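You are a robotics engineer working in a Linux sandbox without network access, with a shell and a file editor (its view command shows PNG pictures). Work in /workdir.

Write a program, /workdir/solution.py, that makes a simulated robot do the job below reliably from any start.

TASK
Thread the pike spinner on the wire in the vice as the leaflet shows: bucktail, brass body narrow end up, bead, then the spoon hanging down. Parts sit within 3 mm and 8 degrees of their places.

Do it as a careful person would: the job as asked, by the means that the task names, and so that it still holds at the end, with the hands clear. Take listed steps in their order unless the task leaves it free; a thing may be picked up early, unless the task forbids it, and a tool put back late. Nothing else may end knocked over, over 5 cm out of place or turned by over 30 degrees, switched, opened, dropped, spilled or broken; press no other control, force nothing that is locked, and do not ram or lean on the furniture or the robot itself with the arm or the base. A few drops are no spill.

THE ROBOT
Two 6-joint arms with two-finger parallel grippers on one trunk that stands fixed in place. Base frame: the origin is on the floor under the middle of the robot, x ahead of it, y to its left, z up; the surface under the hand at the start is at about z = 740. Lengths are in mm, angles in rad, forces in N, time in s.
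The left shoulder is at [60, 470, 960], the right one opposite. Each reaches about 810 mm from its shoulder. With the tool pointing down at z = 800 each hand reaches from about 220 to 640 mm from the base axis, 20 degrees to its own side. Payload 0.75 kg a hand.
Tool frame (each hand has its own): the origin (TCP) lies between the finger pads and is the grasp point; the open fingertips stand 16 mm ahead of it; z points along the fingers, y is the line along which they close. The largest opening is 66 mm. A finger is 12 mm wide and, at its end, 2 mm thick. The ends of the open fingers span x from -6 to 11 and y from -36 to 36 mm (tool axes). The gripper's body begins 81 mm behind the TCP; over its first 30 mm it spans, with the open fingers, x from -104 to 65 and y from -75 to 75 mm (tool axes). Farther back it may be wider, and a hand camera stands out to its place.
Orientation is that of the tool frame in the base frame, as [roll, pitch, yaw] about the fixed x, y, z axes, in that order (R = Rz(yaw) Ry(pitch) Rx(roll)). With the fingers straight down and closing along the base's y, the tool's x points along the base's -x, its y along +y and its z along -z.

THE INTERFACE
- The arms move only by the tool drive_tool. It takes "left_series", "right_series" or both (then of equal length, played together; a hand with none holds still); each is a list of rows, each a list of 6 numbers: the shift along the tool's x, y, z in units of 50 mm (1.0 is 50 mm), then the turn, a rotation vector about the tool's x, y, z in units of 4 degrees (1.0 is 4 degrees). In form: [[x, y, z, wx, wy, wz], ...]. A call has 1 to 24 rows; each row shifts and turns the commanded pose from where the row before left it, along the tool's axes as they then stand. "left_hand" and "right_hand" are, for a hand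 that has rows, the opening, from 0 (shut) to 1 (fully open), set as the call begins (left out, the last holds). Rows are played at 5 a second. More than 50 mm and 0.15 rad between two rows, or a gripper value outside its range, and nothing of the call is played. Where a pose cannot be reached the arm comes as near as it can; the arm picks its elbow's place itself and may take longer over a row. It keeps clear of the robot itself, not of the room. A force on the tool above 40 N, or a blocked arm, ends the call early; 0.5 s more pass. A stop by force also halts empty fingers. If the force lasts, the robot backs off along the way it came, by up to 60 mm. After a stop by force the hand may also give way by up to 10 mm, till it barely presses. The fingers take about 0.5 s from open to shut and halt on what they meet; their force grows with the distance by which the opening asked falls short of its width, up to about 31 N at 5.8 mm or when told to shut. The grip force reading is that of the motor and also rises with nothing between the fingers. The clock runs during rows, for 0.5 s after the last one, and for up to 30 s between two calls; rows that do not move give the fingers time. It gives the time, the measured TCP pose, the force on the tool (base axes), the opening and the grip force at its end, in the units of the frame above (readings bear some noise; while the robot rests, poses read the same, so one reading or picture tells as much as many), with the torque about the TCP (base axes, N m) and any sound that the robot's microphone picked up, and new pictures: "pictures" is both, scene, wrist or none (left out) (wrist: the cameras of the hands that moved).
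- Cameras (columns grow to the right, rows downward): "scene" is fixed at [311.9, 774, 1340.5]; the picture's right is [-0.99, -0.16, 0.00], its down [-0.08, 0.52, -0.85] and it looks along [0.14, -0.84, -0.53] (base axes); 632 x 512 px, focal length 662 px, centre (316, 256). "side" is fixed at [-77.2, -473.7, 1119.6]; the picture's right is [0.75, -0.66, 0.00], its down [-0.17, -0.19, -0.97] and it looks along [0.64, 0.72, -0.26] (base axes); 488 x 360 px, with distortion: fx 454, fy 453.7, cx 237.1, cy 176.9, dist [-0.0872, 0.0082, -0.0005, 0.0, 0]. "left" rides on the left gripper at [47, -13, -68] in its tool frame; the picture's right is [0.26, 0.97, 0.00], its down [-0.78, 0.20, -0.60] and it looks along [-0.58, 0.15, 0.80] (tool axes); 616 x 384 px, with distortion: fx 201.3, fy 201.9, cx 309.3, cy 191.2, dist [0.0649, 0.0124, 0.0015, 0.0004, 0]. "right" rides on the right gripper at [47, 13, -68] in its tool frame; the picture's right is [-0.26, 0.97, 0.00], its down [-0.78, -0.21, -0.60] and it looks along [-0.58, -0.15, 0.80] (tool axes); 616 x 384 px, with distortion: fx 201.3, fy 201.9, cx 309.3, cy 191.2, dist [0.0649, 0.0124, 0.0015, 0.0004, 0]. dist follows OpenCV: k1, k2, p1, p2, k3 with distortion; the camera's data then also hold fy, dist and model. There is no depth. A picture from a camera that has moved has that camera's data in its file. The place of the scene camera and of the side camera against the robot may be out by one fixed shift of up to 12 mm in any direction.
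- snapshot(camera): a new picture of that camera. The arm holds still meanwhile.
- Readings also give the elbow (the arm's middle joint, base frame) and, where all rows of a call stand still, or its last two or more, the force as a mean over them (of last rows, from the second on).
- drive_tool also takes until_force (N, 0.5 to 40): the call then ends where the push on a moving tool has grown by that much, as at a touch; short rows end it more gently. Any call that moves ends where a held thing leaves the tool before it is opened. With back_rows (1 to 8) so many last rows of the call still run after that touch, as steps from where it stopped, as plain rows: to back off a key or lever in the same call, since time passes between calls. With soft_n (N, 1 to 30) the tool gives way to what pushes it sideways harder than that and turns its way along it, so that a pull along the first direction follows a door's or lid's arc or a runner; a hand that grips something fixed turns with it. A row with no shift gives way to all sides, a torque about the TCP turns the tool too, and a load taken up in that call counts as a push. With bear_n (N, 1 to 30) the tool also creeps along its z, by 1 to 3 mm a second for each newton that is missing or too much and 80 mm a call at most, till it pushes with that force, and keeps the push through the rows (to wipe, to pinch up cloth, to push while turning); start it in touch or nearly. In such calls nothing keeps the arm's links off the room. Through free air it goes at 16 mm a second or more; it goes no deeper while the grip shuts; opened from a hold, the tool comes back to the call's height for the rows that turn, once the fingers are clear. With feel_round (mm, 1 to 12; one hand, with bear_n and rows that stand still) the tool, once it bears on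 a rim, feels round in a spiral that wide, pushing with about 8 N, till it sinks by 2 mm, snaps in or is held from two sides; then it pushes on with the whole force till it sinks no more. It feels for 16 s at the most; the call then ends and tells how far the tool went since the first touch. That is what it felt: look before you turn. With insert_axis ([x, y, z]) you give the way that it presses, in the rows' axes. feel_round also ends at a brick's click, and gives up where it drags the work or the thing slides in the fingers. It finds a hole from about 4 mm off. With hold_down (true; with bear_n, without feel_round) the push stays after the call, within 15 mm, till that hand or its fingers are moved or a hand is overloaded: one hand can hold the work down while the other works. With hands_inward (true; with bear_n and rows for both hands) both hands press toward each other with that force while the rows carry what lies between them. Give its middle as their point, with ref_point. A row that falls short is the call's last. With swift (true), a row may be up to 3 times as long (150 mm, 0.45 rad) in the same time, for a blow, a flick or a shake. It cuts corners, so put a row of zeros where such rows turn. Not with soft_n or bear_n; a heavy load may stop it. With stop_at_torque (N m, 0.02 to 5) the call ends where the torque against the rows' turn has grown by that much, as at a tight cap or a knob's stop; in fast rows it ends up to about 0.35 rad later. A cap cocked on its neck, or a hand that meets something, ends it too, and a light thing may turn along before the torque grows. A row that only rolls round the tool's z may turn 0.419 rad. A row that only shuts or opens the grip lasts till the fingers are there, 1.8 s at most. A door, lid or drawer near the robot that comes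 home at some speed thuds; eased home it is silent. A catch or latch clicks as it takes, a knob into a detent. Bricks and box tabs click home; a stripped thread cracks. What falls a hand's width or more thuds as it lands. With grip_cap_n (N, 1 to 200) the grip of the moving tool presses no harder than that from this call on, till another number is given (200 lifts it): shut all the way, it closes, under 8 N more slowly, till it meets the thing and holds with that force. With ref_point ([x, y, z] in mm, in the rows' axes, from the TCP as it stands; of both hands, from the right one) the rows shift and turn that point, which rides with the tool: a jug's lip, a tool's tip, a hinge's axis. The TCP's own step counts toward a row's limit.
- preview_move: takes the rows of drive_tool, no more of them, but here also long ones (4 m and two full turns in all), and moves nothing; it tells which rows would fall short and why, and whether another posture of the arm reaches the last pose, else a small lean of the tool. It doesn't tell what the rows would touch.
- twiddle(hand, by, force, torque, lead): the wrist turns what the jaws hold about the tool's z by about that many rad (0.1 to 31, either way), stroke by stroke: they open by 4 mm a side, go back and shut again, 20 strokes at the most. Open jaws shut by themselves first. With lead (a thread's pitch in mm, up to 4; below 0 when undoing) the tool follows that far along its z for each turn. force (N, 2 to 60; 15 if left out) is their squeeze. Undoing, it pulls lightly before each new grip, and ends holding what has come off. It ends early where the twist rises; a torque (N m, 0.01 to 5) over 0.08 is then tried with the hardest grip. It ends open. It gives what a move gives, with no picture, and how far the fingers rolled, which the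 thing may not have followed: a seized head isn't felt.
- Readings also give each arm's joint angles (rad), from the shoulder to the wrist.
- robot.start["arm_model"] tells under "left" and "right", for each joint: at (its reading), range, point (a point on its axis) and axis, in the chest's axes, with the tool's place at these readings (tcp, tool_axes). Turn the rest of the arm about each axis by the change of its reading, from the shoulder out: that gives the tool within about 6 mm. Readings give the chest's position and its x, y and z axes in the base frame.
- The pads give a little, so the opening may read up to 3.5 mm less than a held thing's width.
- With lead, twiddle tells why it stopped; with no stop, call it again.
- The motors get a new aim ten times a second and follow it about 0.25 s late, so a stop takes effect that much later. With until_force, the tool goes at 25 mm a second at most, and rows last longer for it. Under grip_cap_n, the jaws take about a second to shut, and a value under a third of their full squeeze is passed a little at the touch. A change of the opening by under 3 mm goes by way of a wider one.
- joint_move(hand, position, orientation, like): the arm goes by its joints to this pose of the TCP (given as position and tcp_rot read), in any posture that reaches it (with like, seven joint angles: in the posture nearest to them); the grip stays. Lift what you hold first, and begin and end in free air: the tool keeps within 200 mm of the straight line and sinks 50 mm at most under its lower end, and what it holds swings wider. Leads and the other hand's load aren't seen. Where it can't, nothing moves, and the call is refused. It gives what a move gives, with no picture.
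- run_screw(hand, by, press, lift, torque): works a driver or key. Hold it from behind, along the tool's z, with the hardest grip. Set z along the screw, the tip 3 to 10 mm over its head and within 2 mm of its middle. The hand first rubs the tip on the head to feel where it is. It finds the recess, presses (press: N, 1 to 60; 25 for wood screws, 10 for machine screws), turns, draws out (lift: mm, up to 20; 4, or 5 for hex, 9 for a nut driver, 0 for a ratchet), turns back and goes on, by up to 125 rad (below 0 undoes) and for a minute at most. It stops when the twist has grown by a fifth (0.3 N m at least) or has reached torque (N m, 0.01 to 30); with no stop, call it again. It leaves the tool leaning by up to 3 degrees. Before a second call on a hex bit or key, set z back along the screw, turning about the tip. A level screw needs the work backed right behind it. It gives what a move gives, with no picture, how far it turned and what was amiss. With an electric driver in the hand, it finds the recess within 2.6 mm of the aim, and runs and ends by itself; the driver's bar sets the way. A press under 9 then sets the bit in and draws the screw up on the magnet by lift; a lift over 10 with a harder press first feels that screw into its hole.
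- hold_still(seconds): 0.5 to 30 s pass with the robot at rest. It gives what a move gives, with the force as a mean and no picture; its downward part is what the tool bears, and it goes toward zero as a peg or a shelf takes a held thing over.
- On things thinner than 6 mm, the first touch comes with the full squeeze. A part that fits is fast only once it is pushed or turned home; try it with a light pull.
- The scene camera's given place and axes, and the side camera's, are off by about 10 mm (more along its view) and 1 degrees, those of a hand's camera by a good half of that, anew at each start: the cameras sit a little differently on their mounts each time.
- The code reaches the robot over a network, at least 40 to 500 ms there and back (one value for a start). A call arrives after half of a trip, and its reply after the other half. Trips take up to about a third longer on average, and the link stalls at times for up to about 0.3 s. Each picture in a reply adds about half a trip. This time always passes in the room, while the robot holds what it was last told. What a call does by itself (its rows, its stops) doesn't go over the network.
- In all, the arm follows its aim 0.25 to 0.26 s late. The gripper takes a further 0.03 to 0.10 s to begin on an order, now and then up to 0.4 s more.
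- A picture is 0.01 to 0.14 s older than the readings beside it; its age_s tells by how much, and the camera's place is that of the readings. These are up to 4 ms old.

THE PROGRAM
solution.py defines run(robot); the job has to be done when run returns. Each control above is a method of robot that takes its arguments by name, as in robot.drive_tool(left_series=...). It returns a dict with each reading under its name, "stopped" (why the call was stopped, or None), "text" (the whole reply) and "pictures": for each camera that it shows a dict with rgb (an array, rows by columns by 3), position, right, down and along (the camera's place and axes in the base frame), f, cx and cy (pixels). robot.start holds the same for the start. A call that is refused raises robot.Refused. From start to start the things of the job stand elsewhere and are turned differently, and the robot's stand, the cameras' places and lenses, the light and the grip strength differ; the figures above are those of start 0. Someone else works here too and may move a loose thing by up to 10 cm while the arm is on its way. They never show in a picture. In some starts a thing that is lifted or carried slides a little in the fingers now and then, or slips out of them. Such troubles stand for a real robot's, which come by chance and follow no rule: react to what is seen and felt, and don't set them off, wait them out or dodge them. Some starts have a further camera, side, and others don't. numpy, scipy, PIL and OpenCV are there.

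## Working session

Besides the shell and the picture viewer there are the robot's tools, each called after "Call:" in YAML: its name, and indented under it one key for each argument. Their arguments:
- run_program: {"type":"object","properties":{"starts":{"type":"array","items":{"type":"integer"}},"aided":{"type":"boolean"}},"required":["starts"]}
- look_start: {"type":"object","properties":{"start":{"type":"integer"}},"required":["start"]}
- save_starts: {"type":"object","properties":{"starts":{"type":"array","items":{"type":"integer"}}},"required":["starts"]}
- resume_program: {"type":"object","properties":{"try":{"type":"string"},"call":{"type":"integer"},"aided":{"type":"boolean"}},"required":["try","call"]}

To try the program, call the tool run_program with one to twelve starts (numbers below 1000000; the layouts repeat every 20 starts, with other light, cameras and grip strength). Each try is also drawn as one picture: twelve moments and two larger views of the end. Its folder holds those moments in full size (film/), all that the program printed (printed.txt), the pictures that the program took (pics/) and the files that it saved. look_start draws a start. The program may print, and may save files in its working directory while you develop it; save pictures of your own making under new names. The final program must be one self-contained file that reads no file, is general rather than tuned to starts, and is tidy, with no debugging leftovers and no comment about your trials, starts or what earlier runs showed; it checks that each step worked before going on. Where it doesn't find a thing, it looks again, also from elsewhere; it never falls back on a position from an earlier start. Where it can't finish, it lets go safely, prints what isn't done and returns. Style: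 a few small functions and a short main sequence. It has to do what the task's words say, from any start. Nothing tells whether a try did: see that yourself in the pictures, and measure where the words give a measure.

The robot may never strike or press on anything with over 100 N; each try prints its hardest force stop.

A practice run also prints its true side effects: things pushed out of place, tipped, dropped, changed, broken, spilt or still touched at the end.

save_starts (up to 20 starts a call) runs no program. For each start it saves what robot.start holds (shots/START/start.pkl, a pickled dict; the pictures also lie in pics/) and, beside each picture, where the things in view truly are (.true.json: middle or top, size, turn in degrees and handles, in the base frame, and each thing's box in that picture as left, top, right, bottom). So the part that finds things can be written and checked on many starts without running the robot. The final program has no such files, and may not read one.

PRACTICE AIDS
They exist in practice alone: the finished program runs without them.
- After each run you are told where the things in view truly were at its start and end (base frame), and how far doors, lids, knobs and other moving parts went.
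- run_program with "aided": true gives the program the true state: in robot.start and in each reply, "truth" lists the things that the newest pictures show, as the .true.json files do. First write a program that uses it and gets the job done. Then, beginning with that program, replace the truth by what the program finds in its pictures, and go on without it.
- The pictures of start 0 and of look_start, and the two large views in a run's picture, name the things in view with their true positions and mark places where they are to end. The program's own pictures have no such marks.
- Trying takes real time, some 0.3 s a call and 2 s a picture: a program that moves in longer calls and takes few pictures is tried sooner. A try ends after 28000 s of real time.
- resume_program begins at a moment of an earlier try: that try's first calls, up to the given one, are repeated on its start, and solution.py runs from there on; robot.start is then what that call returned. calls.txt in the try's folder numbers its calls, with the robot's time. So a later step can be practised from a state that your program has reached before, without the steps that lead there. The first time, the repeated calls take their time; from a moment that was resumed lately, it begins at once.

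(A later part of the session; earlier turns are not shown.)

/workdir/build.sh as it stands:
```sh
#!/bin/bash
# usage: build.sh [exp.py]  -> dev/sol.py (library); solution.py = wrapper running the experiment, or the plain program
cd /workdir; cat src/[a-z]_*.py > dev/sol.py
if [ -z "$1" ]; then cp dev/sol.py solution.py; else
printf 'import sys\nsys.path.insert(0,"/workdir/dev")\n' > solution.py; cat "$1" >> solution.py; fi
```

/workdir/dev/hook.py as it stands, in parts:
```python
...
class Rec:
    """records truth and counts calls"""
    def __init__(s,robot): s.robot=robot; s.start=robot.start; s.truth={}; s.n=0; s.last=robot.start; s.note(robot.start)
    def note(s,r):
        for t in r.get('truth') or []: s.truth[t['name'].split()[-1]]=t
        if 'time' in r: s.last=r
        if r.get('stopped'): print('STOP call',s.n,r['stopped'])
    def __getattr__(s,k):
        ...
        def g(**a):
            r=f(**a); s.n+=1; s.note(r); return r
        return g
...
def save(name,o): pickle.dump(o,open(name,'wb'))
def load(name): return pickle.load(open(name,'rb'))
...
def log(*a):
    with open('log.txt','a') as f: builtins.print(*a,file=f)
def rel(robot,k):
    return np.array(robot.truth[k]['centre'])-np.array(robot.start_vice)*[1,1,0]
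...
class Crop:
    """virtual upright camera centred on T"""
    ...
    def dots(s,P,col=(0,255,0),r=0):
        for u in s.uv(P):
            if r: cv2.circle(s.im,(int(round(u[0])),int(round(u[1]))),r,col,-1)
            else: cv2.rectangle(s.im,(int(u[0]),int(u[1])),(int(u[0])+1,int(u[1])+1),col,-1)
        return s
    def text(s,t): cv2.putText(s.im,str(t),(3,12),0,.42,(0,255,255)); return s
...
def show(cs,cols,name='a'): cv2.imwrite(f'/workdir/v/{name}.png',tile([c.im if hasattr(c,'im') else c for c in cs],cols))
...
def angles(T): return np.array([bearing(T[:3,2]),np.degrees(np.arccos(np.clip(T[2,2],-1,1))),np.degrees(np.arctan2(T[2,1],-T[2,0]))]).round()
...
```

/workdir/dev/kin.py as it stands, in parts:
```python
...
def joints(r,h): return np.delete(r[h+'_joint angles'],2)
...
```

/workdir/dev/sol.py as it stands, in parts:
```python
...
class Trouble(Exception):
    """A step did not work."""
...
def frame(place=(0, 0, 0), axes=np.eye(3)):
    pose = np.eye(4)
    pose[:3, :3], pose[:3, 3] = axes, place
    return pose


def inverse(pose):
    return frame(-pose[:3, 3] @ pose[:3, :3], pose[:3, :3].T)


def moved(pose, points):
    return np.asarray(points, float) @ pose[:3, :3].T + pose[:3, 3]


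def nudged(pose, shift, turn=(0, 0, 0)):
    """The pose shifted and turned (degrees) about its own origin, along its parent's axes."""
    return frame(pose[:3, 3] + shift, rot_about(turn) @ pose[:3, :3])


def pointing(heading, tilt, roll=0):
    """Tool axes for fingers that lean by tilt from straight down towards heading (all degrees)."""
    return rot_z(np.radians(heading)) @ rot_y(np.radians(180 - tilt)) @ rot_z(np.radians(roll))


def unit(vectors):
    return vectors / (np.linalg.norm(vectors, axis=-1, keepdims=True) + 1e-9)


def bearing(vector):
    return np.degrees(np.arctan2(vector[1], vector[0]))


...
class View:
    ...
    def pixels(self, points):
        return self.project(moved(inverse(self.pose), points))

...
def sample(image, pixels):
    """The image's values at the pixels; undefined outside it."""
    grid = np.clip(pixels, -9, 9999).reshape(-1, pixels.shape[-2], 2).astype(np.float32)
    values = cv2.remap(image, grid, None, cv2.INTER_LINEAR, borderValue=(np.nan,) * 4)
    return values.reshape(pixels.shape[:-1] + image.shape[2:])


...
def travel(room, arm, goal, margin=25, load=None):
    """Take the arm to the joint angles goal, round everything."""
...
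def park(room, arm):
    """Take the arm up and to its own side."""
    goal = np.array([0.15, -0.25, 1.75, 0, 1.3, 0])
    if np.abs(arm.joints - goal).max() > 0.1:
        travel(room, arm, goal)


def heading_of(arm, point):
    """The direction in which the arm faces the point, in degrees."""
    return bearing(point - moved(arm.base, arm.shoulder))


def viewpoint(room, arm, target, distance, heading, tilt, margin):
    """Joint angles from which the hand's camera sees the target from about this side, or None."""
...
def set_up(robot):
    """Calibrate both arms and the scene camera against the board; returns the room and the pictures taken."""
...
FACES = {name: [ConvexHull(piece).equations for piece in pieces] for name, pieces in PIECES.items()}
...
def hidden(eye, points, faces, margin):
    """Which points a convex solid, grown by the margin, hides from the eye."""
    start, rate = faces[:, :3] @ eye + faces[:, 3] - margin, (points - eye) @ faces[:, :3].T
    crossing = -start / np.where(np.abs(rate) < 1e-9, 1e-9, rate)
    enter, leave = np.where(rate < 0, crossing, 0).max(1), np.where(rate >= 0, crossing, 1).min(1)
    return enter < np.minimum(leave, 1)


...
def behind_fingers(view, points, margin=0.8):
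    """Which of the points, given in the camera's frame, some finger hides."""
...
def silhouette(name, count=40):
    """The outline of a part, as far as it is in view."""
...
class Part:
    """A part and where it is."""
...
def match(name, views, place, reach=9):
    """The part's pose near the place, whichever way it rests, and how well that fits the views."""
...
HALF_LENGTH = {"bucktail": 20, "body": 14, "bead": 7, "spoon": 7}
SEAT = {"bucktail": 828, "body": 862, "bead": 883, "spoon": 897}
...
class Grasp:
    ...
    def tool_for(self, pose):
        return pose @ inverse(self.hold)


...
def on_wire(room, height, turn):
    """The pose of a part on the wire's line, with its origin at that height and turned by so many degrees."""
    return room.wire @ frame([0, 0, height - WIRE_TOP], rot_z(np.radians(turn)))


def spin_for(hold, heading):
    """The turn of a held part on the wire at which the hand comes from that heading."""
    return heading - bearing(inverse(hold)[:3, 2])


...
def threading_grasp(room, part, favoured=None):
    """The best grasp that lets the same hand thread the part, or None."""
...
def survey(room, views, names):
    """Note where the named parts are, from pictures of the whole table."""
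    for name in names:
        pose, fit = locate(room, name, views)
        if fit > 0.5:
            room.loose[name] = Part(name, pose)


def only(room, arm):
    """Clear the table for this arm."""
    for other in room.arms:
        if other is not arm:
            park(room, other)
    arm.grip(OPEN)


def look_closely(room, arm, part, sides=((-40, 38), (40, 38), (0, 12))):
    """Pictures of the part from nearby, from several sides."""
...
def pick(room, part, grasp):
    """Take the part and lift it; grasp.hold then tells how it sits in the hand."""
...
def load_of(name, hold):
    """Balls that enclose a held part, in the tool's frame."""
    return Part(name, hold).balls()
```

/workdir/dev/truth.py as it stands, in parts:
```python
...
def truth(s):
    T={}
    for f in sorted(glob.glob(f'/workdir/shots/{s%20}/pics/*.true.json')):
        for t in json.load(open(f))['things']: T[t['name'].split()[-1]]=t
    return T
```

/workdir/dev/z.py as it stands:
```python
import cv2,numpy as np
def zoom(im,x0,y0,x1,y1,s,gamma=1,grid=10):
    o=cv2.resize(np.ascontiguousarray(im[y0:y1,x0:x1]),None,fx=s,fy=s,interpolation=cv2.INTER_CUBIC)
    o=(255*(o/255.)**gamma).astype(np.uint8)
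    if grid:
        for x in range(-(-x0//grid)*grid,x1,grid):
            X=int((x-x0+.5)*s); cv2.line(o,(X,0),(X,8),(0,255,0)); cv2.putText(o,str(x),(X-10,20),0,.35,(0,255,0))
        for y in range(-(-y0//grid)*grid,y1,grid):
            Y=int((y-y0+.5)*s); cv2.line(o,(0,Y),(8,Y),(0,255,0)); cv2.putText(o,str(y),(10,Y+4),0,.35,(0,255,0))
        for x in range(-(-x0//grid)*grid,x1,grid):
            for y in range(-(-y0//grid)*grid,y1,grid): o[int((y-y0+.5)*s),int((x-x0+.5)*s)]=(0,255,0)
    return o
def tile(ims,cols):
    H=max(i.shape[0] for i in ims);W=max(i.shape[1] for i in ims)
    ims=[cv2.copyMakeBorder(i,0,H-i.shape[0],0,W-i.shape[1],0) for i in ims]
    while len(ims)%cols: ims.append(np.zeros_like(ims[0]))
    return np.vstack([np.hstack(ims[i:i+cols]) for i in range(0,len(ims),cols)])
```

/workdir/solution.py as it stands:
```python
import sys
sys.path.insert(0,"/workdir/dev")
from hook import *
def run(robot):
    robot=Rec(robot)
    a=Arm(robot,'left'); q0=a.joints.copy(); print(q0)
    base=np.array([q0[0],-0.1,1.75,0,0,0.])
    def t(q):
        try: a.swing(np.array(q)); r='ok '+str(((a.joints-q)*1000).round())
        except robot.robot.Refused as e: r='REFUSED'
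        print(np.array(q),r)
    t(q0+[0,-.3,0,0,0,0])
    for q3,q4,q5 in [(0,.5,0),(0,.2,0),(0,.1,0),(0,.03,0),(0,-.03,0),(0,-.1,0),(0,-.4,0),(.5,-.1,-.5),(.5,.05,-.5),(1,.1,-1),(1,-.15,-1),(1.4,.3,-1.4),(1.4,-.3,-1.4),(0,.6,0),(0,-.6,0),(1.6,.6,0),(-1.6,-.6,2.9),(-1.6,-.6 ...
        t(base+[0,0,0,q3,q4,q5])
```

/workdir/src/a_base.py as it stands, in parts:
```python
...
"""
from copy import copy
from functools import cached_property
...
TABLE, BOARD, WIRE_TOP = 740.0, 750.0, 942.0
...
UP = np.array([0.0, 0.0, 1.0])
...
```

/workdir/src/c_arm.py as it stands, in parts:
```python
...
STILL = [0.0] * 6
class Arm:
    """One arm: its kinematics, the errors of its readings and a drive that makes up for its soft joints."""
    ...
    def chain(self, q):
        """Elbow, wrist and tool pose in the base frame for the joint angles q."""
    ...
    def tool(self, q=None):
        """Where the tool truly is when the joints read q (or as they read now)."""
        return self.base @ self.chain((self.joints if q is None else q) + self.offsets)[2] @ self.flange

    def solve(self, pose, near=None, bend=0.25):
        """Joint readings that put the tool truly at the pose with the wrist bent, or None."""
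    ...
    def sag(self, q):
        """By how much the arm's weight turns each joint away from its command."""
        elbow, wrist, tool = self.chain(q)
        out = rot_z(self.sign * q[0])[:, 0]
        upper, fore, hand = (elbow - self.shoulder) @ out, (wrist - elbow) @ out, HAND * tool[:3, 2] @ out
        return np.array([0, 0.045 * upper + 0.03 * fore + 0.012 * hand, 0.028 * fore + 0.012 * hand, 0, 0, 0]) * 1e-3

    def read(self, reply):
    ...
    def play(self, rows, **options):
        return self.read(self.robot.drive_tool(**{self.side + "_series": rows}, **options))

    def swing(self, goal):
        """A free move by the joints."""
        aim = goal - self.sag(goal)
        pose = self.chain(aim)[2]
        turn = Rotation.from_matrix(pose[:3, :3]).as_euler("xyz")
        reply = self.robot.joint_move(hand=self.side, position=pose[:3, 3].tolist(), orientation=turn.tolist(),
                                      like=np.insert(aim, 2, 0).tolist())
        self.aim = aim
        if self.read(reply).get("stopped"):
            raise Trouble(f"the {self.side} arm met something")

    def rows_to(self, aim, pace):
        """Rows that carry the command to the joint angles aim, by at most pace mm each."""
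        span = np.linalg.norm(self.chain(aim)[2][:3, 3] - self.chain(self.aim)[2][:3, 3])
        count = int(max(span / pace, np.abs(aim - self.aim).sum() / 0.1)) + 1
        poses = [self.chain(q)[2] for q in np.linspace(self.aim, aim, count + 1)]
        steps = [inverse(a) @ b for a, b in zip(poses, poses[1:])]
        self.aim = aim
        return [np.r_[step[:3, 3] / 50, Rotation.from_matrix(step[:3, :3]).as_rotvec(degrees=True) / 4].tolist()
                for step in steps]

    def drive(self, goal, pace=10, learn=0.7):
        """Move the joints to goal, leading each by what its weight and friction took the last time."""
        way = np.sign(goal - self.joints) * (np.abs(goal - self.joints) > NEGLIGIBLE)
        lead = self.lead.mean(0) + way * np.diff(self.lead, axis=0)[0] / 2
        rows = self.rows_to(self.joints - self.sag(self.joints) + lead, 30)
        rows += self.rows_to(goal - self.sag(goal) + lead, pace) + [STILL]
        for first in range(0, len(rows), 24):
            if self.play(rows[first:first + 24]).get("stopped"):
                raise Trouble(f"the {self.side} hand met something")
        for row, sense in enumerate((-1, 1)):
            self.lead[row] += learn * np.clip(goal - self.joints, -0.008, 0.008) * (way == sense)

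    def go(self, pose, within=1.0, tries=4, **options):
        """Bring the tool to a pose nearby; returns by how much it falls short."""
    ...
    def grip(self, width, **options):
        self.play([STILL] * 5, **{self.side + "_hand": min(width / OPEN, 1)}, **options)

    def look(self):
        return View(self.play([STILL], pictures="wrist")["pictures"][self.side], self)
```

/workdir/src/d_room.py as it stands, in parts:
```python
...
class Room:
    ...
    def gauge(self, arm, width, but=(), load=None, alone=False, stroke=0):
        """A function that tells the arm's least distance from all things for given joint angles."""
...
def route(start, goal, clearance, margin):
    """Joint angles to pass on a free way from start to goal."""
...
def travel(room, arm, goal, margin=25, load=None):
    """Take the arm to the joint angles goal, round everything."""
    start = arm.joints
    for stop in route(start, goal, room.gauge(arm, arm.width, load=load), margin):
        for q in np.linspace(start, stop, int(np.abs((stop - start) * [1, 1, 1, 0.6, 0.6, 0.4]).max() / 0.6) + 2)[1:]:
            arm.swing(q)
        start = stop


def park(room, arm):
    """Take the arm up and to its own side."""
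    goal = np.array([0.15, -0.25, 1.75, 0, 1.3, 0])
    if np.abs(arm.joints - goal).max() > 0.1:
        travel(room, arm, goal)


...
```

```bash
cd /workdir && python3 - <<'E'
import re
s=open('src/c_arm.py').read()
a=s.index('    def swing(self, goal):'); b=s.index('    def drive(self')
s=s[:a]+'''    def rows_to(self, aim, pace):
        """Rows that carry the command straight to the joint angles aim, by at most pace mm each."""
        def steps(count):
            poses = [self.chain(q)[2] for q in np.linspace(self.aim, aim, count + 1)]
            moves = [inverse(a) @ b for a, b in zip(poses, poses[1:])]
            return np.array([np.r_[move[:3, 3], Rotation.from_matrix(move[:3, :3]).as_rotvec()] for move in moves])

        sizes = np.linalg.norm(steps(12).reshape(-1, 2, 3), axis=2) / [pace, 0.135]
        rows = steps(int(max(12 * sizes.max(), np.abs(aim - self.aim).max() / 0.15)) + 1)
        self.aim = aim
        return (rows / np.repeat([50, np.radians(4)], 3)).tolist()

    def run_rows(self, rows):
        for first in range(0, len(rows), 24):
            if self.play(rows[first:first + 24]).get("stopped"):
                raise Trouble(f"the {self.side} hand met something")

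    def swing(self, stops):
        """A free move through the given joint angles."""
        self.run_rows([row for q in stops for row in self.rows_to(q - self.sag(q), 42) + [STILL]])

'''+s[b:]
s=s.replace('''        rows += self.rows_to(goal - self.sag(goal) + lead, pace) + [STILL]
        for first in range(0, len(rows), 24):
            if self.play(rows[first:first + 24]).get("stopped"):
                raise Trouble(f"the {self.side} hand met something")
''','''        self.run_rows(rows + self.rows_to(goal - self.sag(goal) + lead, pace) + [STILL])
''')
open('src/c_arm.py','w').write(s)
s=open('src/d_room.py').read()
a=s.index('    start = arm.joints\n    for stop in route'); b=s.index('def park')
s=s[:a]+'''    arm.swing(route(arm.joints, goal, room.gauge(arm, arm.width, load=load), margin))


'''+s[b:]
open('src/d_room.py','w').write(s)
E
cat > dev/x3.py <<'E'
from hook import *
def run(robot):
    robot=Rec(robot)
    a=Arm(robot,'left'); q0=a.joints.copy(); a.sag=lambda q:np.zeros(6)
    a.swing([q0+[0,-.3,0,0,0,0]])
    T=frame([480,120,980],pointing(-30,50)); q=a.solve(T); print(q); a.swing([q])
    def mv(T,pace,still=1):
        a.run_rows(a.rows_to(a.solve(T,a.aim),pace)+[STILL]*still); return a.joints
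    for pace,still in((10,1),(2,1),(10,6)):
        Q=[]
        for i in range(8):
            mv(nudged(T,[0,0,25]),25); Q.append(mv(T,pace,still))
        Q=np.array(Q); print(pace,still); print(((Q-q)*1000).round(1).T); P=np.array([a.tool(x)[:3,3] for x in Q]); print((P-T[:3,3]).T)
E
./build.sh dev/x3.py
```

```text
(no output)
```

Call:
resume_program:
  try: "012_start16"
  call: 64

```text
start 16: the program ran to its end; ended at 205 s after 50 calls; force stops 0; side effects: spinner tail is still touched; picture: runs/015_start16/film.png
truly, at the start (base frame, mm): yellow bucktail middle [505.0, 261.0, 750.0], turned -174.0 degrees; brass spinner body middle [575.0, 116.0, 764.0], turned -12.0 degrees; red bead middle [589.0, -218.0, 747.0], turned -11.0 degrees; spinner spoon middle [457.0, -145.0, 751.0], turned -172.0 degrees; spinner vice middle [570.0, 0.0, 846.0], turned -90.0 degrees; spinner board middle [570.0, 0.0, 779.0], turned -90.0 degrees
truly, at the end (base frame, mm): yellow bucktail middle [486.0, 122.0, 978.0], turned -26.0 degrees; brass spinner body middle [575.0, 116.0, 764.0], turned -12.0 degrees; red bead middle [589.0, -218.0, 747.0], turned -11.0 degrees; spinner spoon middle [457.0, -145.0, 751.0], turned -172.0 degrees; spinner vice middle [570.0, 0.0, 846.0], turned -90.0 degrees; spinner board middle [570.0, 0.0, 779.0], turned -90.0 degrees; pike spinner leaflet middle [842.0, 26.0, 873.0], turned -87.0 degrees
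[ 0.76  0.23  1.79 -0.61  0.32  0.74]
10 1
[[  3.8   3.8   4.1   4.3   5.3   6.    6.    5.8]
 [ -8.5  -9.1 -10.5  -9.1  -9.7 -11.  -10.4  -7.7]
 [ 11.   13.1  12.1   9.7  10.6  13.9  12.4  11.8]
 [-44.9 -52.1 -42.  -42.2 -47.2 -44.3 -42.5 -48.3]
 [ -4.2   0.2   0.2   1.7   2.8  -0.9  -0.1  -1.2]
 [ 45.6  50.2  39.6  40.5  45.2  42.1  40.2  46. ]]
[[-1.4 -1.5 -1.9 -1.5 -1.8 -2.8 -2.6 -2.1]
 [ 0.9  2.2  1.7  1.4  1.5  1.1  0.9  0.8]
 [ 2.   1.2  2.   2.1  2.1  1.7  1.9  1. ]]
2 1
[[  5.2   6.9   6.2   6.5   5.9   6.7   6.9   6.2]
 [ -4.9  -5.2  -5.9  -4.4  -6.2  -4.6  -7.3  -5.2]
 [  8.7   9.1   9.6   9.2   8.   10.2  11.9   7.3]
 [-40.8 -45.6 -38.8 -53.1 -42.1 -45.2 -47.7 -47.6]
 [ -1.6   0.9  -3.5  -0.7  -0.1  -1.5  -2.1   1.2]
 [ 37.1  44.   34.5  51.1  39.7  41.8  44.8  45.2]]
[[-1.6 -2.1 -2.2 -1.6 -1.7 -2.2 -2.5 -1.4]
 [ 0.2  0.1 -0.4  0.2  0.1 -0.   0.2  0.2]
 [ 0.6  0.4  0.9  0.4  1.4 -0.1  0.8  1.2]]
10 6
[[  6.4   6.6   6.2   5.7   6.    5.3   6.2   7.1]
 [ -3.3  -3.9  -4.6  -6.1   0.2  -2.   -3.7  -2.2]
 [  6.5   9.3  12.5  11.8   8.    9.7  11.5   7.1]
 [-45.3 -47.  -47.9 -41.9 -55.2 -50.8 -59.5 -50.3]
 [  2.   -2.1  -6.5  -4.1  -4.7  -5.5  -2.7  -1.6]
 [ 43.2  43.5  42.7  37.5  52.1  47.4  58.8  48.2]]
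[[-1.4 -1.9 -2.3 -2.3 -1.  -1.3 -1.6 -1.5]
 [-0.  -0.2 -0.2  0.2 -0.5 -0.1  0.5 -0.7]
 [ 0.4 -0.  -0.4  0.2 -1.1 -0.7 -0.5  0.1]]
```

```bash
cd /workdir && python3 - <<'E'
s=open('src/c_arm.py').read()
a=s.index('    def swing(self, stops):'); b=s.index('    def drive(self')
s=s[:a]+'''    def swing(self, stops):
        """A free move through the given joint angles; the joint move at its end makes the command known exactly."""
        self.run_rows([row for q in stops for row in self.rows_to(q - self.sag(q), 42) + [STILL]])
        pose = self.chain(self.aim)[2]
        turn = Rotation.from_matrix(pose[:3, :3]).as_euler("xyz")
        with suppress(self.robot.Refused):
            self.read(self.robot.joint_move(hand=self.side, position=pose[:3, 3].tolist(), orientation=turn.tolist(),
                                            like=np.insert(self.aim, 2, 0).tolist()))

'''+s[b:]
open('src/c_arm.py','w').write(s)
s=open('src/a_base.py').read()
s=s.replace('from copy import copy','from contextlib import suppress\nfrom copy import copy')
open('src/a_base.py','w').write(s)
s=open('dev/hook.py').read()
s=s.replace("s.robot=robot; s.start","s.robot=robot; s.Refused=robot.Refused; s.start")
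s=s.replace('''            r=f(**a); s.n+=1; s.note(r); return r''','''            try: r=f(**a)
            except s.Refused as e: log('REFUSED',k,e); raise
            s.n+=1; s.note(r); return r''')
s+='''
def lean(v):
    v.__dict__={k:x for k,x in v.__dict__.items() if k not in('tone','warmth','light')}; return v
def checkpoint(robot,room,name,**more):
    rs=[a.robot for a in room.arms]
    for a in room.arms: a.robot=None
    save(f'ck_{name}.pkl',dict(room=room,n=robot.n,time=robot.last['time'],vice=robot.start_vice,**more))
    for a,r in zip(room.arms,rs): a.robot=r
    log('checkpoint',name,robot.n,robot.last['time'])
def restore(robot,path):
    d=load(path); robot=Rec(robot); robot.n=d['n']; robot.start_vice=d['vice']
    assert abs(robot.start['time']-d['time'])<.3,(robot.start['time'],d['time'])
    for a in d['room'].arms: a.robot=robot; a.read(robot.start)
    return robot,d['room'],d
'''
open('dev/hook.py','w').write(s)
E
cat > dev/x2.py <<'E'
from hook import *
def run(robot):
    robot=Rec(robot); robot.start_vice=robot.truth['vice']['centre']; D=[]
    room,views=set_up(robot); names=list(SEAT); survey(room,views,names)
    drive=Arm.drive; L=[]
    def d2(s,goal,**k):
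        j=s.joints; drive(s,goal,**k); L.append((s.side,j,goal,s.aim,s.joints,k.get('pace',10)))
    Arm.drive=d2
    for k in names:
      try:
        part=room.loose[k]; g=threading_grasp(room,part)
        if g is None: log(k,'no grasp'); continue
        arm=g.arm; only(room,arm); V=look_closely(room,arm,part); part.pose,q=match(k,V,part.pose[:3,3]); g=threading_grasp(room,part,arm)
        if g is None or q<.6: log(k,'no grasp',q); continue
        arm=g.arm; only(room,arm)
        log(k,arm.side,q,part.pose[:3,3],angles(part.pose),'hold',g.hold[:3,3],g.hold[:3,2]); pick(room,part,g); log('  width',arm.width,'hold',g.hold[:3,3])
        back=arm.joints; hov=g.tool_for(on_wire(room,WIRE_TOP+HALF_LENGTH[k]+10,spin_for(g.hold,g.heading)))
        travel(room,arm,arm.solve(nudged(hov,15*UP)),20,load_of(k,g.hold)); arm.go(hov,within=.8)
        other=[a for a in room.arms if a is not arm][0]; tip=room.wire[:3,3]
        q=viewpoint(room,other,tip+[0,0,5],140,heading_of(other,tip),85,12)
        if q is not None: travel(room,other,q,20)
        else: log('no observer')
        a,b=arm.look(),other.look(); b.fingers.append((inverse(b.pose)@arm.tool(),arm.width))
        D.append(dict(k=k,views=[a,b],hold=g.hold,tool=arm.tool(),width=arm.width,truth=rel(robot,k))); log('  width',arm.width,'part',(arm.tool()@g.hold)[:3,3],rel(robot,k))
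        checkpoint(robot,room,k,g=g,k=k); save('hover.pkl',D)
        park(room,other); arm.go(nudged(hov,15*UP),tries=1); travel(room,arm,back,20,load_of(k,g.hold)); t=g.tool_for(part.pose)
        arm.go(nudged(t,14*UP)); arm.go(nudged(t,1*UP),pace=4); arm.grip(g.opening); arm.go(t@frame([0,0,-32]),tries=1); room.loose[k]=part
      except Trouble as e: log(k,'TROUBLE',e)
    save('drives.pkl',L)
E
./build.sh dev/x2.py
```

```text
(no output)
```

Call:
run_program:
  starts: [0,3,4,5,8,13,16,19]
  aided: true

```text
start 0: the program ran to its end; ended at 459 s after 246 calls; force stops 0; side effects: none; picture: runs/016_start0/film.png
truly, at the start (base frame, mm): yellow bucktail middle [379.0, 71.0, 760.0], turned -82.0 degrees; brass spinner body middle [423.0, -58.0, 764.0], turned 108.0 degrees; red bead middle [569.0, 209.0, 757.0], turned 145.0 degrees; spinner spoon middle [436.0, -15.0, 758.0], turned 155.0 degrees; spinner vice middle [520.0, 50.0, 846.0], turned -90.0 degrees; spinner board middle [520.0, 50.0, 779.0], turned -90.0 degrees
truly, at the end (base frame, mm): yellow bucktail middle [380.0, 71.0, 760.0], turned -87.0 degrees; brass spinner body middle [423.0, -57.0, 764.0], turned 104.0 degrees; red bead middle [570.0, 208.0, 757.0], turned 144.0 degrees; spinner spoon middle [436.0, -14.0, 758.0], turned 154.0 degrees; spinner vice middle [520.0, 50.0, 846.0], turned -90.0 degrees; spinner board middle [520.0, 50.0, 779.0], turned -90.0 degrees; pike spinner leaflet middle [784.0, 55.0, 873.0], turned -94.0 degrees

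start 3: the program ran to its end; ended at 393 s after 210 calls; force stops 0; side effects: none; picture: runs/016_start3/film.png
truly, at the start (base frame, mm): yellow bucktail middle [429.0, -101.0, 770.0], turned 26.0 degrees; brass spinner body middle [430.0, -150.0, 764.0], turned -8.0 degrees; red bead middle [611.0, 155.0, 757.0], turned -137.0 degrees; spinner spoon middle [378.0, -58.0, 744.0], turned 147.0 degrees; spinner vice middle [520.0, -50.0, 846.0], turned -90.0 degrees; spinner board middle [520.0, -50.0, 779.0], turned -90.0 degrees
truly, at the end (base frame, mm): yellow bucktail middle [454.0, -13.0, 770.0], turned 27.0 degrees; brass spinner body middle [430.0, -151.0, 764.0], turned -2.0 degrees; red bead middle [611.0, 156.0, 757.0], turned -135.0 degrees; spinner spoon middle [377.0, -58.0, 744.0], turned 142.0 degrees; spinner vice middle [520.0, -50.0, 846.0], turned -90.0 degrees; spinner board middle [520.0, -50.0, 779.0], turned -90.0 degrees; pike spinner leaflet middle [770.0, -36.0, 873.0], turned -88.0 degrees

start 4: the program ran to its end; ended at 455 s after 214 calls; force stops 0; side effects: none; picture: runs/016_start4/film.png
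truly, at the start (base frame, mm): yellow bucktail middle [532.0, 301.0, 760.0], turned 135.0 degrees; brass spinner body middle [621.0, 72.0, 764.0], turned 40.0 degrees; red bead middle [457.0, -153.0, 757.0], turned 59.0 degrees; spinner spoon middle [447.0, 88.0, 758.0], turned -71.0 degrees; spinner vice middle [520.0, 50.0, 846.0], turned -90.0 degrees; spinner board middle [520.0, 50.0, 779.0], turned -90.0 degrees; pike spinner leaflet middle [765.0, 32.0, 873.0], turned -95.0 degrees
truly, at the end (base frame, mm): yellow bucktail middle [532.0, 300.0, 760.0], turned 134.0 degrees; brass spinner body middle [586.0, 145.0, 764.0], turned 42.0 degrees; red bead middle [457.0, -154.0, 757.0], turned 57.0 degrees; spinner spoon middle [449.0, 89.0, 758.0], turned -68.0 degrees; spinner vice middle [520.0, 50.0, 846.0], turned -90.0 degrees; spinner board middle [520.0, 50.0, 779.0], turned -90.0 degrees; pike spinner leaflet middle [765.0, 32.0, 873.0], turned -95.0 degrees

start 5: the program ran to its end; ended at 434 s after 214 calls; force stops 0; side effects: none; picture: runs/016_start5/film.png
truly, at the start (base frame, mm): yellow bucktail middle [522.0, 154.0, 770.0], turned -144.0 degrees; brass spinner body middle [533.0, -285.0, 747.0], turned 23.0 degrees; red bead middle [543.0, -201.0, 757.0], turned -83.0 degrees; spinner spoon middle [367.0, -37.0, 744.0], turned 27.0 degrees; spinner vice middle [520.0, -50.0, 846.0], turned -90.0 degrees; spinner board middle [520.0, -50.0, 779.0], turned -90.0 degrees; pike spinner leaflet middle [771.0, -68.0, 873.0], turned -95.0 degrees
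truly, at the end (base frame, mm): yellow bucktail middle [521.0, 154.0, 770.0], turned -142.0 degrees; brass spinner body middle [445.0, -290.0, 747.0], turned 81.0 degrees; red bead middle [543.0, -202.0, 757.0], turned -81.0 degrees; spinner spoon middle [368.0, -37.0, 744.0], turned 26.0 degrees; spinner vice middle [520.0, -50.0, 846.0], turned -90.0 degrees; spinner board middle [520.0, -50.0, 779.0], turned -90.0 degrees; pike spinner leaflet middle [771.0, -68.0, 873.0], turned -95.0 degrees

start 8: the program ran to its end; ended at 459 s after 222 calls; force stops 0; side effects: none; picture: runs/016_start8/film.png
truly, at the start (base frame, mm): yellow bucktail middle [430.0, 169.0, 760.0], turned 176.0 degrees; brass spinner body middle [558.0, 202.0, 764.0], turned 40.0 degrees; red bead middle [432.0, -74.0, 747.0], turned -84.0 degrees; spinner spoon middle [630.0, 275.0, 758.0], turned 73.0 degrees; spinner vice middle [570.0, 100.0, 846.0], turned -90.0 degrees; spinner board middle [570.0, 100.0, 779.0], turned -90.0 degrees
truly, at the end (base frame, mm): yellow bucktail middle [429.0, 170.0, 760.0], turned 176.0 degrees; brass spinner body middle [631.0, 224.0, 757.0], turned -47.0 degrees; red bead middle [436.0, -74.0, 747.0], turned -80.0 degrees; spinner spoon middle [629.0, 278.0, 758.0], turned 72.0 degrees; spinner vice middle [570.0, 100.0, 846.0], turned -90.0 degrees; spinner board middle [570.0, 100.0, 779.0], turned -90.0 degrees; pike spinner leaflet middle [827.0, 125.0, 873.0], turned -81.0 degrees
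STOP call 119 stopped in row 11 (left hand): the held thing left the tool; the commanded pose is now the measured one

start 13: the program ran to its end; ended at 487 s after 246 calls; force stops 0; side effects: none; picture: runs/016_start13/film.png
truly, at the start (base frame, mm): yellow bucktail middle [514.0, -72.0, 770.0], turned 14.0 degrees; brass spinner body middle [541.0, 218.0, 754.0], turned -138.0 degrees; red bead middle [452.0, 23.0, 747.0], turned -11.0 degrees; spinner spoon middle [488.0, -251.0, 744.0], turned 59.0 degrees; spinner vice middle [570.0, 0.0, 846.0], turned -90.0 degrees; spinner board middle [570.0, 0.0, 779.0], turned -90.0 degrees
truly, at the end (base frame, mm): yellow bucktail middle [510.0, -72.0, 770.0], turned -1.0 degrees; brass spinner body middle [543.0, 218.0, 754.0], turned -138.0 degrees; red bead middle [451.0, 25.0, 747.0], turned -10.0 degrees; spinner spoon middle [488.0, -251.0, 744.0], turned 59.0 degrees; spinner vice middle [570.0, 0.0, 846.0], turned -90.0 degrees; spinner board middle [570.0, 0.0, 779.0], turned -90.0 degrees

start 16: the program ran to its end; ended at 450 s after 239 calls; force stops 0; side effects: none; picture: runs/016_start16/film.png
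truly, at the start (base frame, mm): yellow bucktail middle [505.0, 261.0, 750.0], turned -174.0 degrees; brass spinner body middle [575.0, 116.0, 764.0], turned -12.0 degrees; red bead middle [589.0, -218.0, 747.0], turned -11.0 degrees; spinner spoon middle [457.0, -145.0, 751.0], turned -172.0 degrees; spinner vice middle [570.0, 0.0, 846.0], turned -90.0 degrees; spinner board middle [570.0, 0.0, 779.0], turned -90.0 degrees
truly, at the end (base frame, mm): yellow bucktail middle [505.0, 260.0, 750.0], turned -173.0 degrees; brass spinner body middle [574.0, 117.0, 764.0], turned -12.0 degrees; red bead middle [592.0, -220.0, 747.0], turned -9.0 degrees; spinner spoon middle [458.0, -145.0, 751.0], turned -166.0 degrees; spinner vice middle [570.0, 1.0, 846.0], turned -90.0 degrees; spinner board middle [570.0, 1.0, 779.0], turned -90.0 degrees; pike spinner leaflet middle [842.0, 26.0, 873.0], turned -87.0 degrees

start 19: the program ran to its end; ended at 467 s after 241 calls; force stops 0; side effects: none; picture: runs/016_start19/film.png
truly, at the start (base frame, mm): yellow bucktail middle [414.0, 153.0, 770.0], turned 146.0 degrees; brass spinner body middle [451.0, -58.0, 764.0], turned 53.0 degrees; red bead middle [592.0, 318.0, 757.0], turned 7.0 degrees; spinner spoon middle [387.0, -25.0, 744.0], turned -48.0 degrees; spinner vice middle [520.0, 150.0, 846.0], turned -90.0 degrees; spinner board middle [520.0, 150.0, 779.0], turned -90.0 degrees
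truly, at the end (base frame, mm): yellow bucktail middle [413.0, 154.0, 770.0], turned 145.0 degrees; brass spinner body middle [448.0, -86.0, 747.0], turned -2.0 degrees; red bead middle [590.0, 323.0, 757.0], turned -29.0 degrees; spinner spoon middle [386.0, -27.0, 744.0], turned -54.0 degrees; spinner vice middle [520.0, 150.0, 846.0], turned -90.0 degrees; spinner board middle [520.0, 150.0, 779.0], turned -90.0 degrees; pike spinner leaflet middle [774.0, 162.0, 873.0], turned -90.0 degrees
```

```bash
cd /workdir; for s in 0 3 4 5 8 13 16 19; do echo == $s; grep -v checkpoint runs/016_start$s/log.txt | cut -c1-150; done
```

```text
== 0
bucktail left 0.8482340909745628 [-139.17   21.41  759.83] [-113.    0.  113.] hold [-0.71  0.    2.2 ] [-0.56  0.   -0.83]
  width 20.3 hold [-1.05 -0.36  2.54]
  width 20.3 part [ -0.15   0.74 975.28] [  0.   1. 975.]
body right 0.9500000000000001 [ -96.27 -107.64  762.83] [-79.   0.  79.] hold [ 0.97 -0.    7.22] [-0.72  0.   -0.69]
  width 13.4 hold [ 1.16 -0.13  6.75]
  width 13.4 part [  0.48   0.25 968.24] [ -1.  -1. 970.]
bead left 0.9333333333333332 [ 49.47 159.45 757.84] [ 98.   0. -98.] hold [ 3.91  0.   10.  ] [-0.79  0.   -0.62]
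  width 14.2 hold [4.86 0.73 9.51]
  width 14.2 part [  0.     1.09 956.51] [ -1.   0. 955.]
spoon right 0.8963813963813964 [-62.47 -60.96 757.87] [ 13. 107.  13.] hold [ 4.74  0.   12.44] [-0.93  0.    0.37]
  width 8.2 hold [ 4.78 -0.33 12.64]
  width 8.2 part [  1.09  -0.68 959.26] [  8.   6. 941.]
== 3
bucktail no grasp 0.24005059360900047
body right 0.7916666666666666 [-88.7  -99.43 763.79] [-114.    0.  114.] hold [ 1.82 -0.   10.54] [-0.79  0.   -0.62]
  width 13.3 hold [ 2.21 -0.06 10.31]
  width 13.3 part [  0.75   0.98 968.69] [  0.   0. 969.]
bead left 0.9833333333333334 [ 92.02 204.72 757.88] [-171.    0.  171.] hold [ 4.07  0.   11.  ] [-0.64  0.   -0.77]
  width 14.3 hold [ 5.03 -0.47 11.24]
  width 14.5 part [ -0.8   -0.73 959.96] [ -3.   0. 959.]
spoon right 0.7390830016217014 [-131.34  -25.43  746.96] [ -71.   60. -160.] hold [ 4.44 -0.   11.79] [-0.85  0.   -0.53]
  width 8.1 hold [ 3.49  0.5  12.07]
  width 8.0 part [ -1.73   0.38 961.31] [ -3.  -6. 940.]
== 4
bucktail left 0.8345996493278784 [ 13.28 252.45 760.21] [ 1.  0. -1.] hold [-0.71  0.    2.2 ] [-0.56  0.   -0.83]
  width 19.9 hold [-1.05  0.41  2.65]
  width 19.9 part [  0.13   0.93 972.29] [ -5.   3. 971.]
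body no grasp 0.25833333333333336
bead right 1.0 [ -62.67 -202.85  757.58] [ 38.   0. -38.] hold [ 3.96 -0.   10.  ] [-0.85  0.   -0.53]
  width 13.8 hold [ 4.96 -0.44  9.78]
  width 13.8 part [ -0.64  -0.4  958.99] [  0.   1. 958.]
spoon left 0.9233617178822658 [-88.9   51.41 758.78] [147. 107.  13.] hold [ 4.41 -0.   10.05] [-1.    0.   -0.03]
  width 8.3 hold [ 4.33 -0.23  9.89]
  width 8.2 part [ -0.23  -1.88 960.33] [  2.  -6. 943.]
== 5
bucktail left 0.8782423255684506 [  2.54 203.71 769.64] [ 162.    0. -162.] hold [-1.3  -0.    2.64] [-0.64  0.   -0.77]
  width 20.5 hold [-1.69 -0.44  3.03]
  width 20.5 part [  0.09  -0.36 973.3 ] [  3.   0. 972.]
body no grasp 0.3416666666666666
bead right 0.9333333333333332 [  23.69 -151.25  757.44] [-15.   0.  15.] hold [ 3.95  0.   11.  ] [-0.56  0.   -0.83]
  width 14.0 hold [ 4.89  0.65 10.33]
  width 14.0 part [ -0.05   1.98 960.84] [  1.   2. 960.]
spoon left 0.7000966183574878 [-167.19   -3.96  748.28] [-129.   59. -179.] hold [ 5.13  0.   10.05] [-1.    0.   -0.03]
  width 8.2 hold [ 7.27 -0.67 10.8 ]
  width 8.2 part [  1.16  -0.13 959.6 ] [  1.   5. 938.]
== 8
bucktail left 0.8683868740622255 [-138.69   69.05  760.26] [-112.    0.  112.] hold [-0.71  0.    2.2 ] [-0.56  0.   -0.83]
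  width 19.4 hold [-0.27  0.25  2.72]
  width 19.4 part [ -0.44  -0.39 974.61] [ -2.   0. 974.]
body left 0.7166666666666667 [-11.6  103.47 764.07] [-96.   0.  96.] hold [ 0.96 -0.    4.68] [-0.56  0.   -0.83]
  width 13.5 hold [ 1.77 -1.21  5.77]
body TROUBLE the left hand met something
bead left 0.9249999999999999 [-136.64 -173.49  746.91] [-124.    0.  124.] hold [ 4.21  0.   12.  ] [-0.56  0.   -0.83]
  width 14.3 hold [ 4.09 -0.27 11.88]
  width 14.2 part [ -0.73   0.71 959.73] [ -3.   1. 957.]
spoon left 0.8997975708502025 [ 67.67 154.18 759.14] [-70. 107.  12.] hold [ 4.66 -0.    9.44] [-0.93  0.    0.37]
  width 8.3 hold [ 4.9   0.22 10.03]
  width 8.3 part [  0.45   0.46 959.6 ] [  5.  -6. 937.]
== 13
bucktail right 0.9187336156483162 [-54.8  -71.69 770.08] [ 83.   0. -83.] hold [-1.3  -0.    2.64] [-0.64  0.   -0.77]
  width 20.1 hold [-1.05  0.16  2.96]
  width 20.0 part [  0.82  -0.62 971.62] [ -4.  -4. 972.]
body left 0.8416666666666667 [-29.16 217.08 754.21] [ 74.   0. -74.] hold [ 0.97 -0.    7.22] [-0.72  0.   -0.69]
  width 13.3 hold [ 0.43 -0.48  8.33]
  width 13.3 part [  0.82   0.02 968.19] [  2.   1. 966.]
bead left 0.8416666666666668 [-120.13   22.46  748.53] [-71.   0.  71.] hold [ 3.78 -0.   10.  ] [-0.64  0.   -0.77]
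  width 14.2 hold [ 3.32 -0.09 11.76]
  width 14.2 part [ -1.06   0.04 954.8 ] [ -1.   1. 953.]
spoon right 0.8975100100100101 [ -98.36 -262.08  747.43] [-149.   62. -166.] hold [ 2.17  0.   10.92] [ 0.79  0.   -0.62]
  width 8.3 hold [ 2.14 -0.18 11.15]
  width 8.3 part [ -0.42  -0.18 958.17] [ -5.  -4. 939.]
== 16
bucktail left 0.849501852864346 [-62.94 260.62 751.33] [88. 93. -2.] hold [-3.8  -0.    7.76] [-1.    0.   -0.03]
  width 20.6 hold [-3.62 -0.04  7.71]
  width 20.6 part [ -0.66   0.14 972.6 ] [ -3.   0. 974.]
body left 0.8666666666666667 [  6.85 116.29 763.83] [-149.    0.  149.] hold [1.21 0.   6.94] [-0.64  0.   -0.77]
  width 13.5 hold [ 1.07 -0.1   6.41]
  width 13.5 part [  0.06  -1.36 968.86] [ -2.   0. 969.]
bead right 0.7333333333333334 [  19.6  -217.97  748.27] [ 115.    0. -115.] hold [ 4.62  0.   12.  ] [-0.79  0.   -0.62]
  width 14.4 hold [ 2.89  3.81 14.69]
  width 14.3 part [ -5.35   4.66 958.66] [ -3.   3. 959.]
spoon right 0.7450144652661814 [-100.06 -127.    757.8 ] [ 77.  54. 125.] hold [ 4.15 -0.   13.04] [-0.72  0.   -0.69]
  width 8.6 hold [ 4.63 -0.51 13.27]
  width 8.6 part [  0.27  -1.02 959.3 ] [ -6.  -2. 939.]
== 19
bucktail left 0.9596658703060007 [-104.85    2.94  769.99] [-73.   0.  73.] hold [-2.74 -0.    4.29] [-0.85  0.   -0.53]
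  width 20.0 hold [-2.3   0.72  3.87]
  width 20.0 part [  0.1    0.33 971.4 ] [ -2.   1. 970.]
body left 0.8833333333333333 [ -67.26 -208.33  763.32] [-171.    0.  171.] hold [0.76 0.   7.54] [-0.79  0.   -0.62]
  width 13.0 hold [1.07 1.47 6.99]
  width 13.0 part [  1.16  -0.31 969.47] [ -2.   1. 968.]
bead left 0.9083333333333332 [ 72.02 168.19 757.3 ] [-124.    0.  124.] hold [ 4.26  0.   11.  ] [-0.79  0.   -0.62]
  width 14.0 hold [ 4.28 -0.31 10.79]
  width 14.0 part [ -0.22   0.14 956.75] [ -3.   6. 957.]
spoon left 0.8255604288499026 [-136.87 -154.15  747.5 ] [  96.   63. -162.] hold [ 4.21 -0.   10.92] [-0.79  0.   -0.62]
  width 8.3 hold [ 4.24 -0.29 10.78]
  width 8.3 part [ -0.75   0.5  957.12] [ -6.   7. 934.]
```

```bash
cd /workdir && cat > dev/t9.py <<'E'
from hook import *
import sys
cs=[]
for s in sys.argv[1:]:
    for d in load(f'/workdir/runs/016_start{s}/hover.pkl'):
        pose=d['tool']@d['hold']
        for v in d['views']:
            c=Crop(v,[0,0,945],.25,(190,380),.6); P,n=silhouette(d['k'])(v,inverse(v.pose)@pose); c.dots(moved(pose,P)); c.dots([[0,0,z] for z in range(902,943,8)],(0,0,255)); c.text(f"{s} {d['k']} {c.d:.0f} {bearing(c.z):.0f} {np.degrees(np.arcsin(c.z[2])):.0f}")
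            cs.append(c)
show(cs,8)
E
cd dev && python3 t9.py 0 13 16 19
```

```text
(no output)
```

View /workdir/v/a.png

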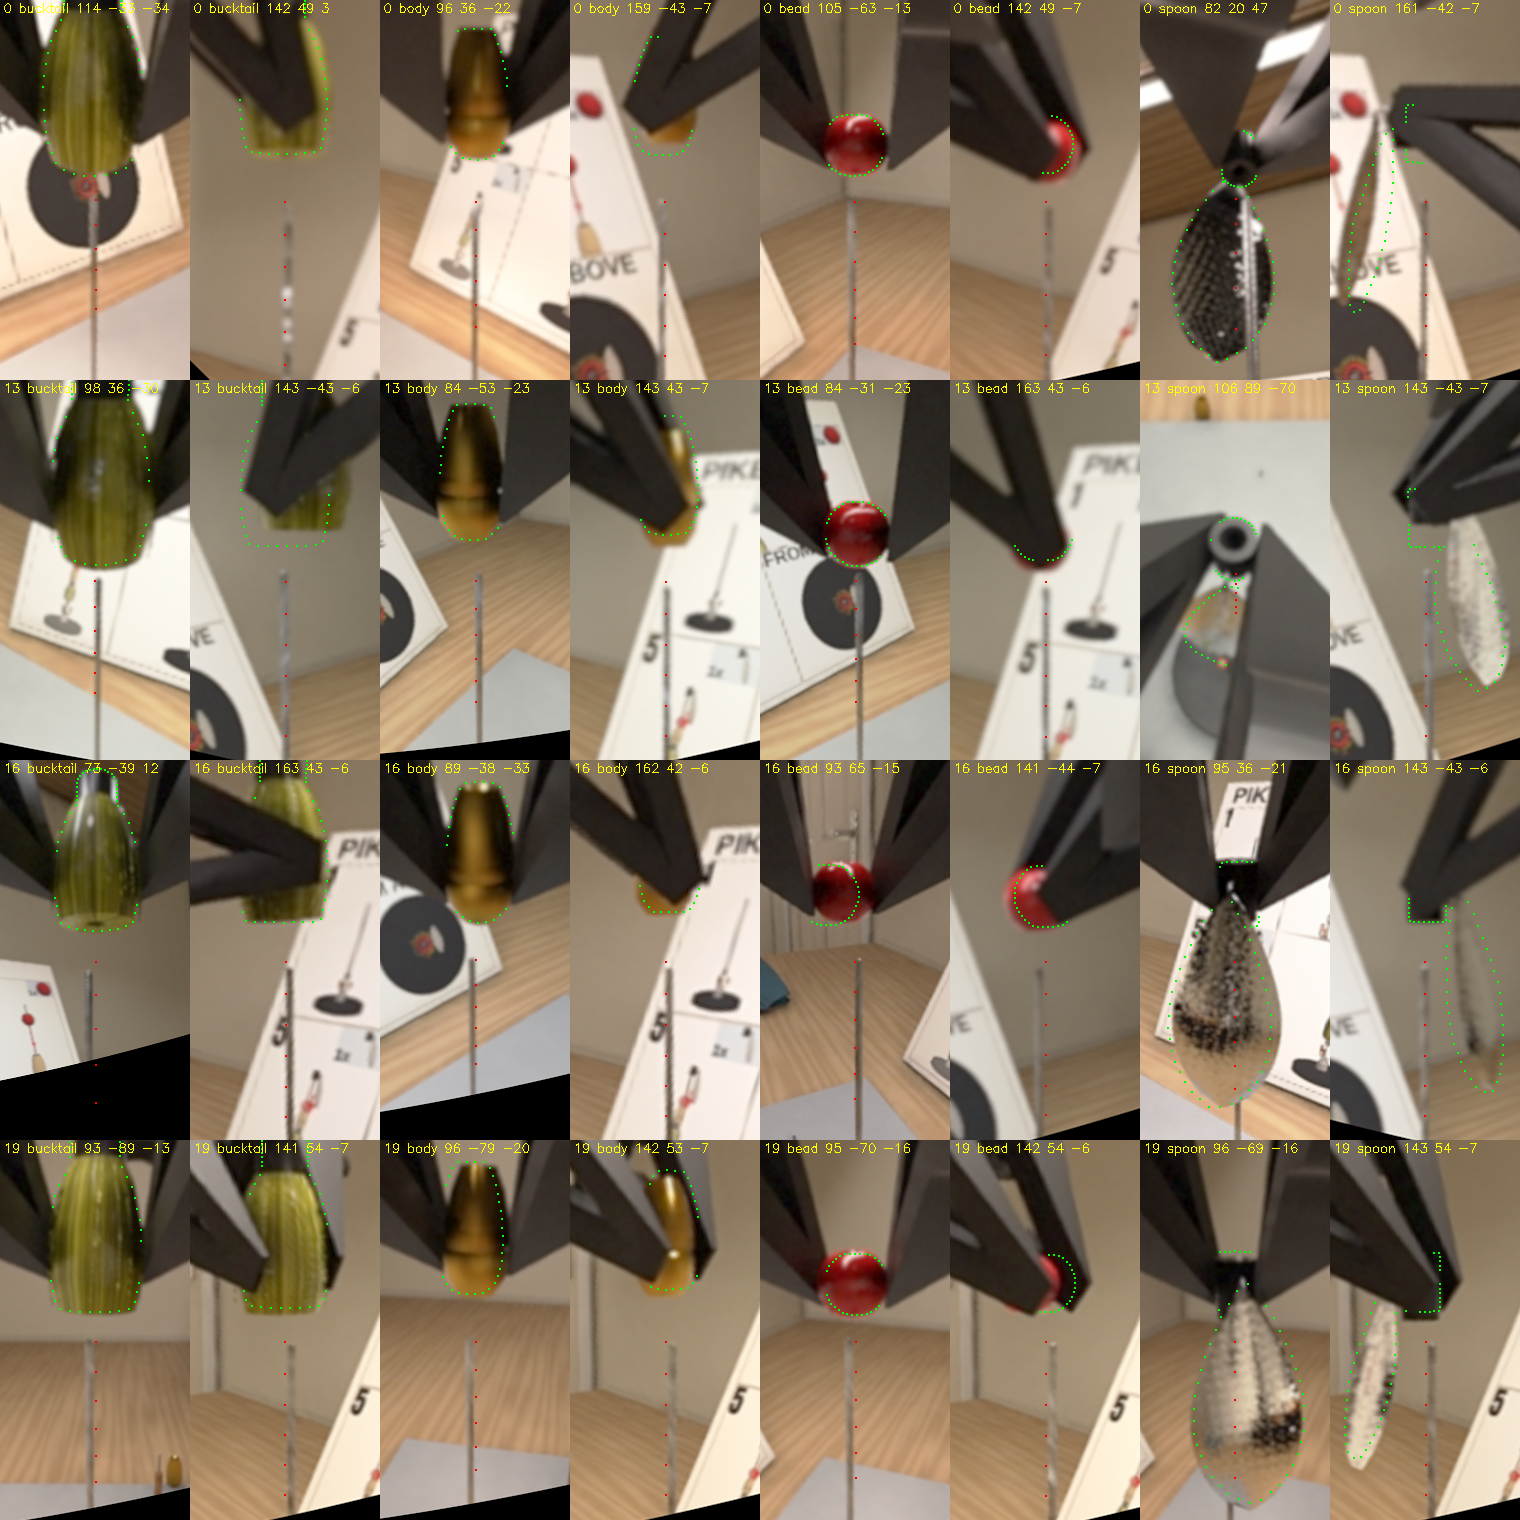

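```bash
cd /workdir && cat > src/j_wire.py <<'E'
# ---------------------------------------------------------------- seeing the wire and the part in the hand

def across(view, point):
    """The level direction at right angles to the view's line of sight to the point."""
    return unit(np.cross(point - view.pose[:3, 3], UP))


def find_wire(view, tip, reach, part=None):
    """How far across from tip the view shows the wire, how far above it the wire ends, and how clear it is."""
    heights, offsets = np.arange(-42, 9, 0.75), np.arange(-reach - 2, reach + 2.05, 0.1)
    points = tip + heights[:, None, None] * UP + offsets[:, None] * across(view, tip)
    strip = gaussian_filter1d(sample(view.tone, view.pixels(points)), 1, axis=0)
    covered = behind_fingers(view, moved(inverse(view.pose), points.reshape(-1, 3)), 1.5)
    if part:
        eye, local = moved(inverse(part.pose), view.pose[:3, 3]), moved(inverse(part.pose), points.reshape(-1, 3))
        for faces in FACES[part.name]:
            covered |= hidden(eye, eye + 2 * (local - eye), faces, 1.5)
    strip[covered.reshape(strip.shape[:2])] = np.nan
    middle = strip[:, 20:-20]
    ridge = np.minimum(*(np.linalg.norm(middle - beside, axis=2) for beside in (strip[:, 4:-36], strip[:, 36:-4])))
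    ridge = ridge / (ridge + 4)
    shank = ridge[heights < -3]
    score = gaussian_filter1d(np.nansum(shank, 0) / (np.isfinite(shank).sum(0) + 12), 2)
    best = score.argmax()
    near = np.maximum(score - 0.6 * score[best] - 0.4 * np.median(score), 0) * (np.abs(np.arange(len(score)) - best) < 14)
    line = np.nan_to_num(ridge[:, max(best - 3, 0):best + 4].mean(1) - 0.45 * score[best] - 0.1)
    end = (np.cumsum(line) - 0.01 * heights ** 2).argmax()
    return near @ offsets[20:-20] / (near.sum() + 1e-9), heights[end] + 0.4, score[best] - np.median(score)
E
./build.sh >/dev/null; cat > dev/t9.py <<'E'
from hook import *
import sys
cs=[]
for s in sys.argv[1:]:
    for d in load(f'/workdir/runs/016_start{s}/hover.pkl'):
        pose=d['tool']@d['hold']
        for v in d['views']:
            tip=np.array([0,0,942.]); a,h,q=find_wire(v,tip,7,Part(d['k'],pose)); t=tip+a*across(v,tip)+h*UP
            c=Crop(v,t-[0,0,10],.13,(95,330),.6); c.dots([t+[0,0,z] for z in range(-40,1,4)],(0,0,255)); c.dots([t+k*across(v,tip) for k in(-3,-2,2,3)]); c.text(f"{a:.1f} {h:.0f} {q:.2f}")
            cs.append(c)
show(cs,16)
E
cd dev && python3 t9.py 0 13 16 19 3 4 5 8
```

```text
(no output)
```

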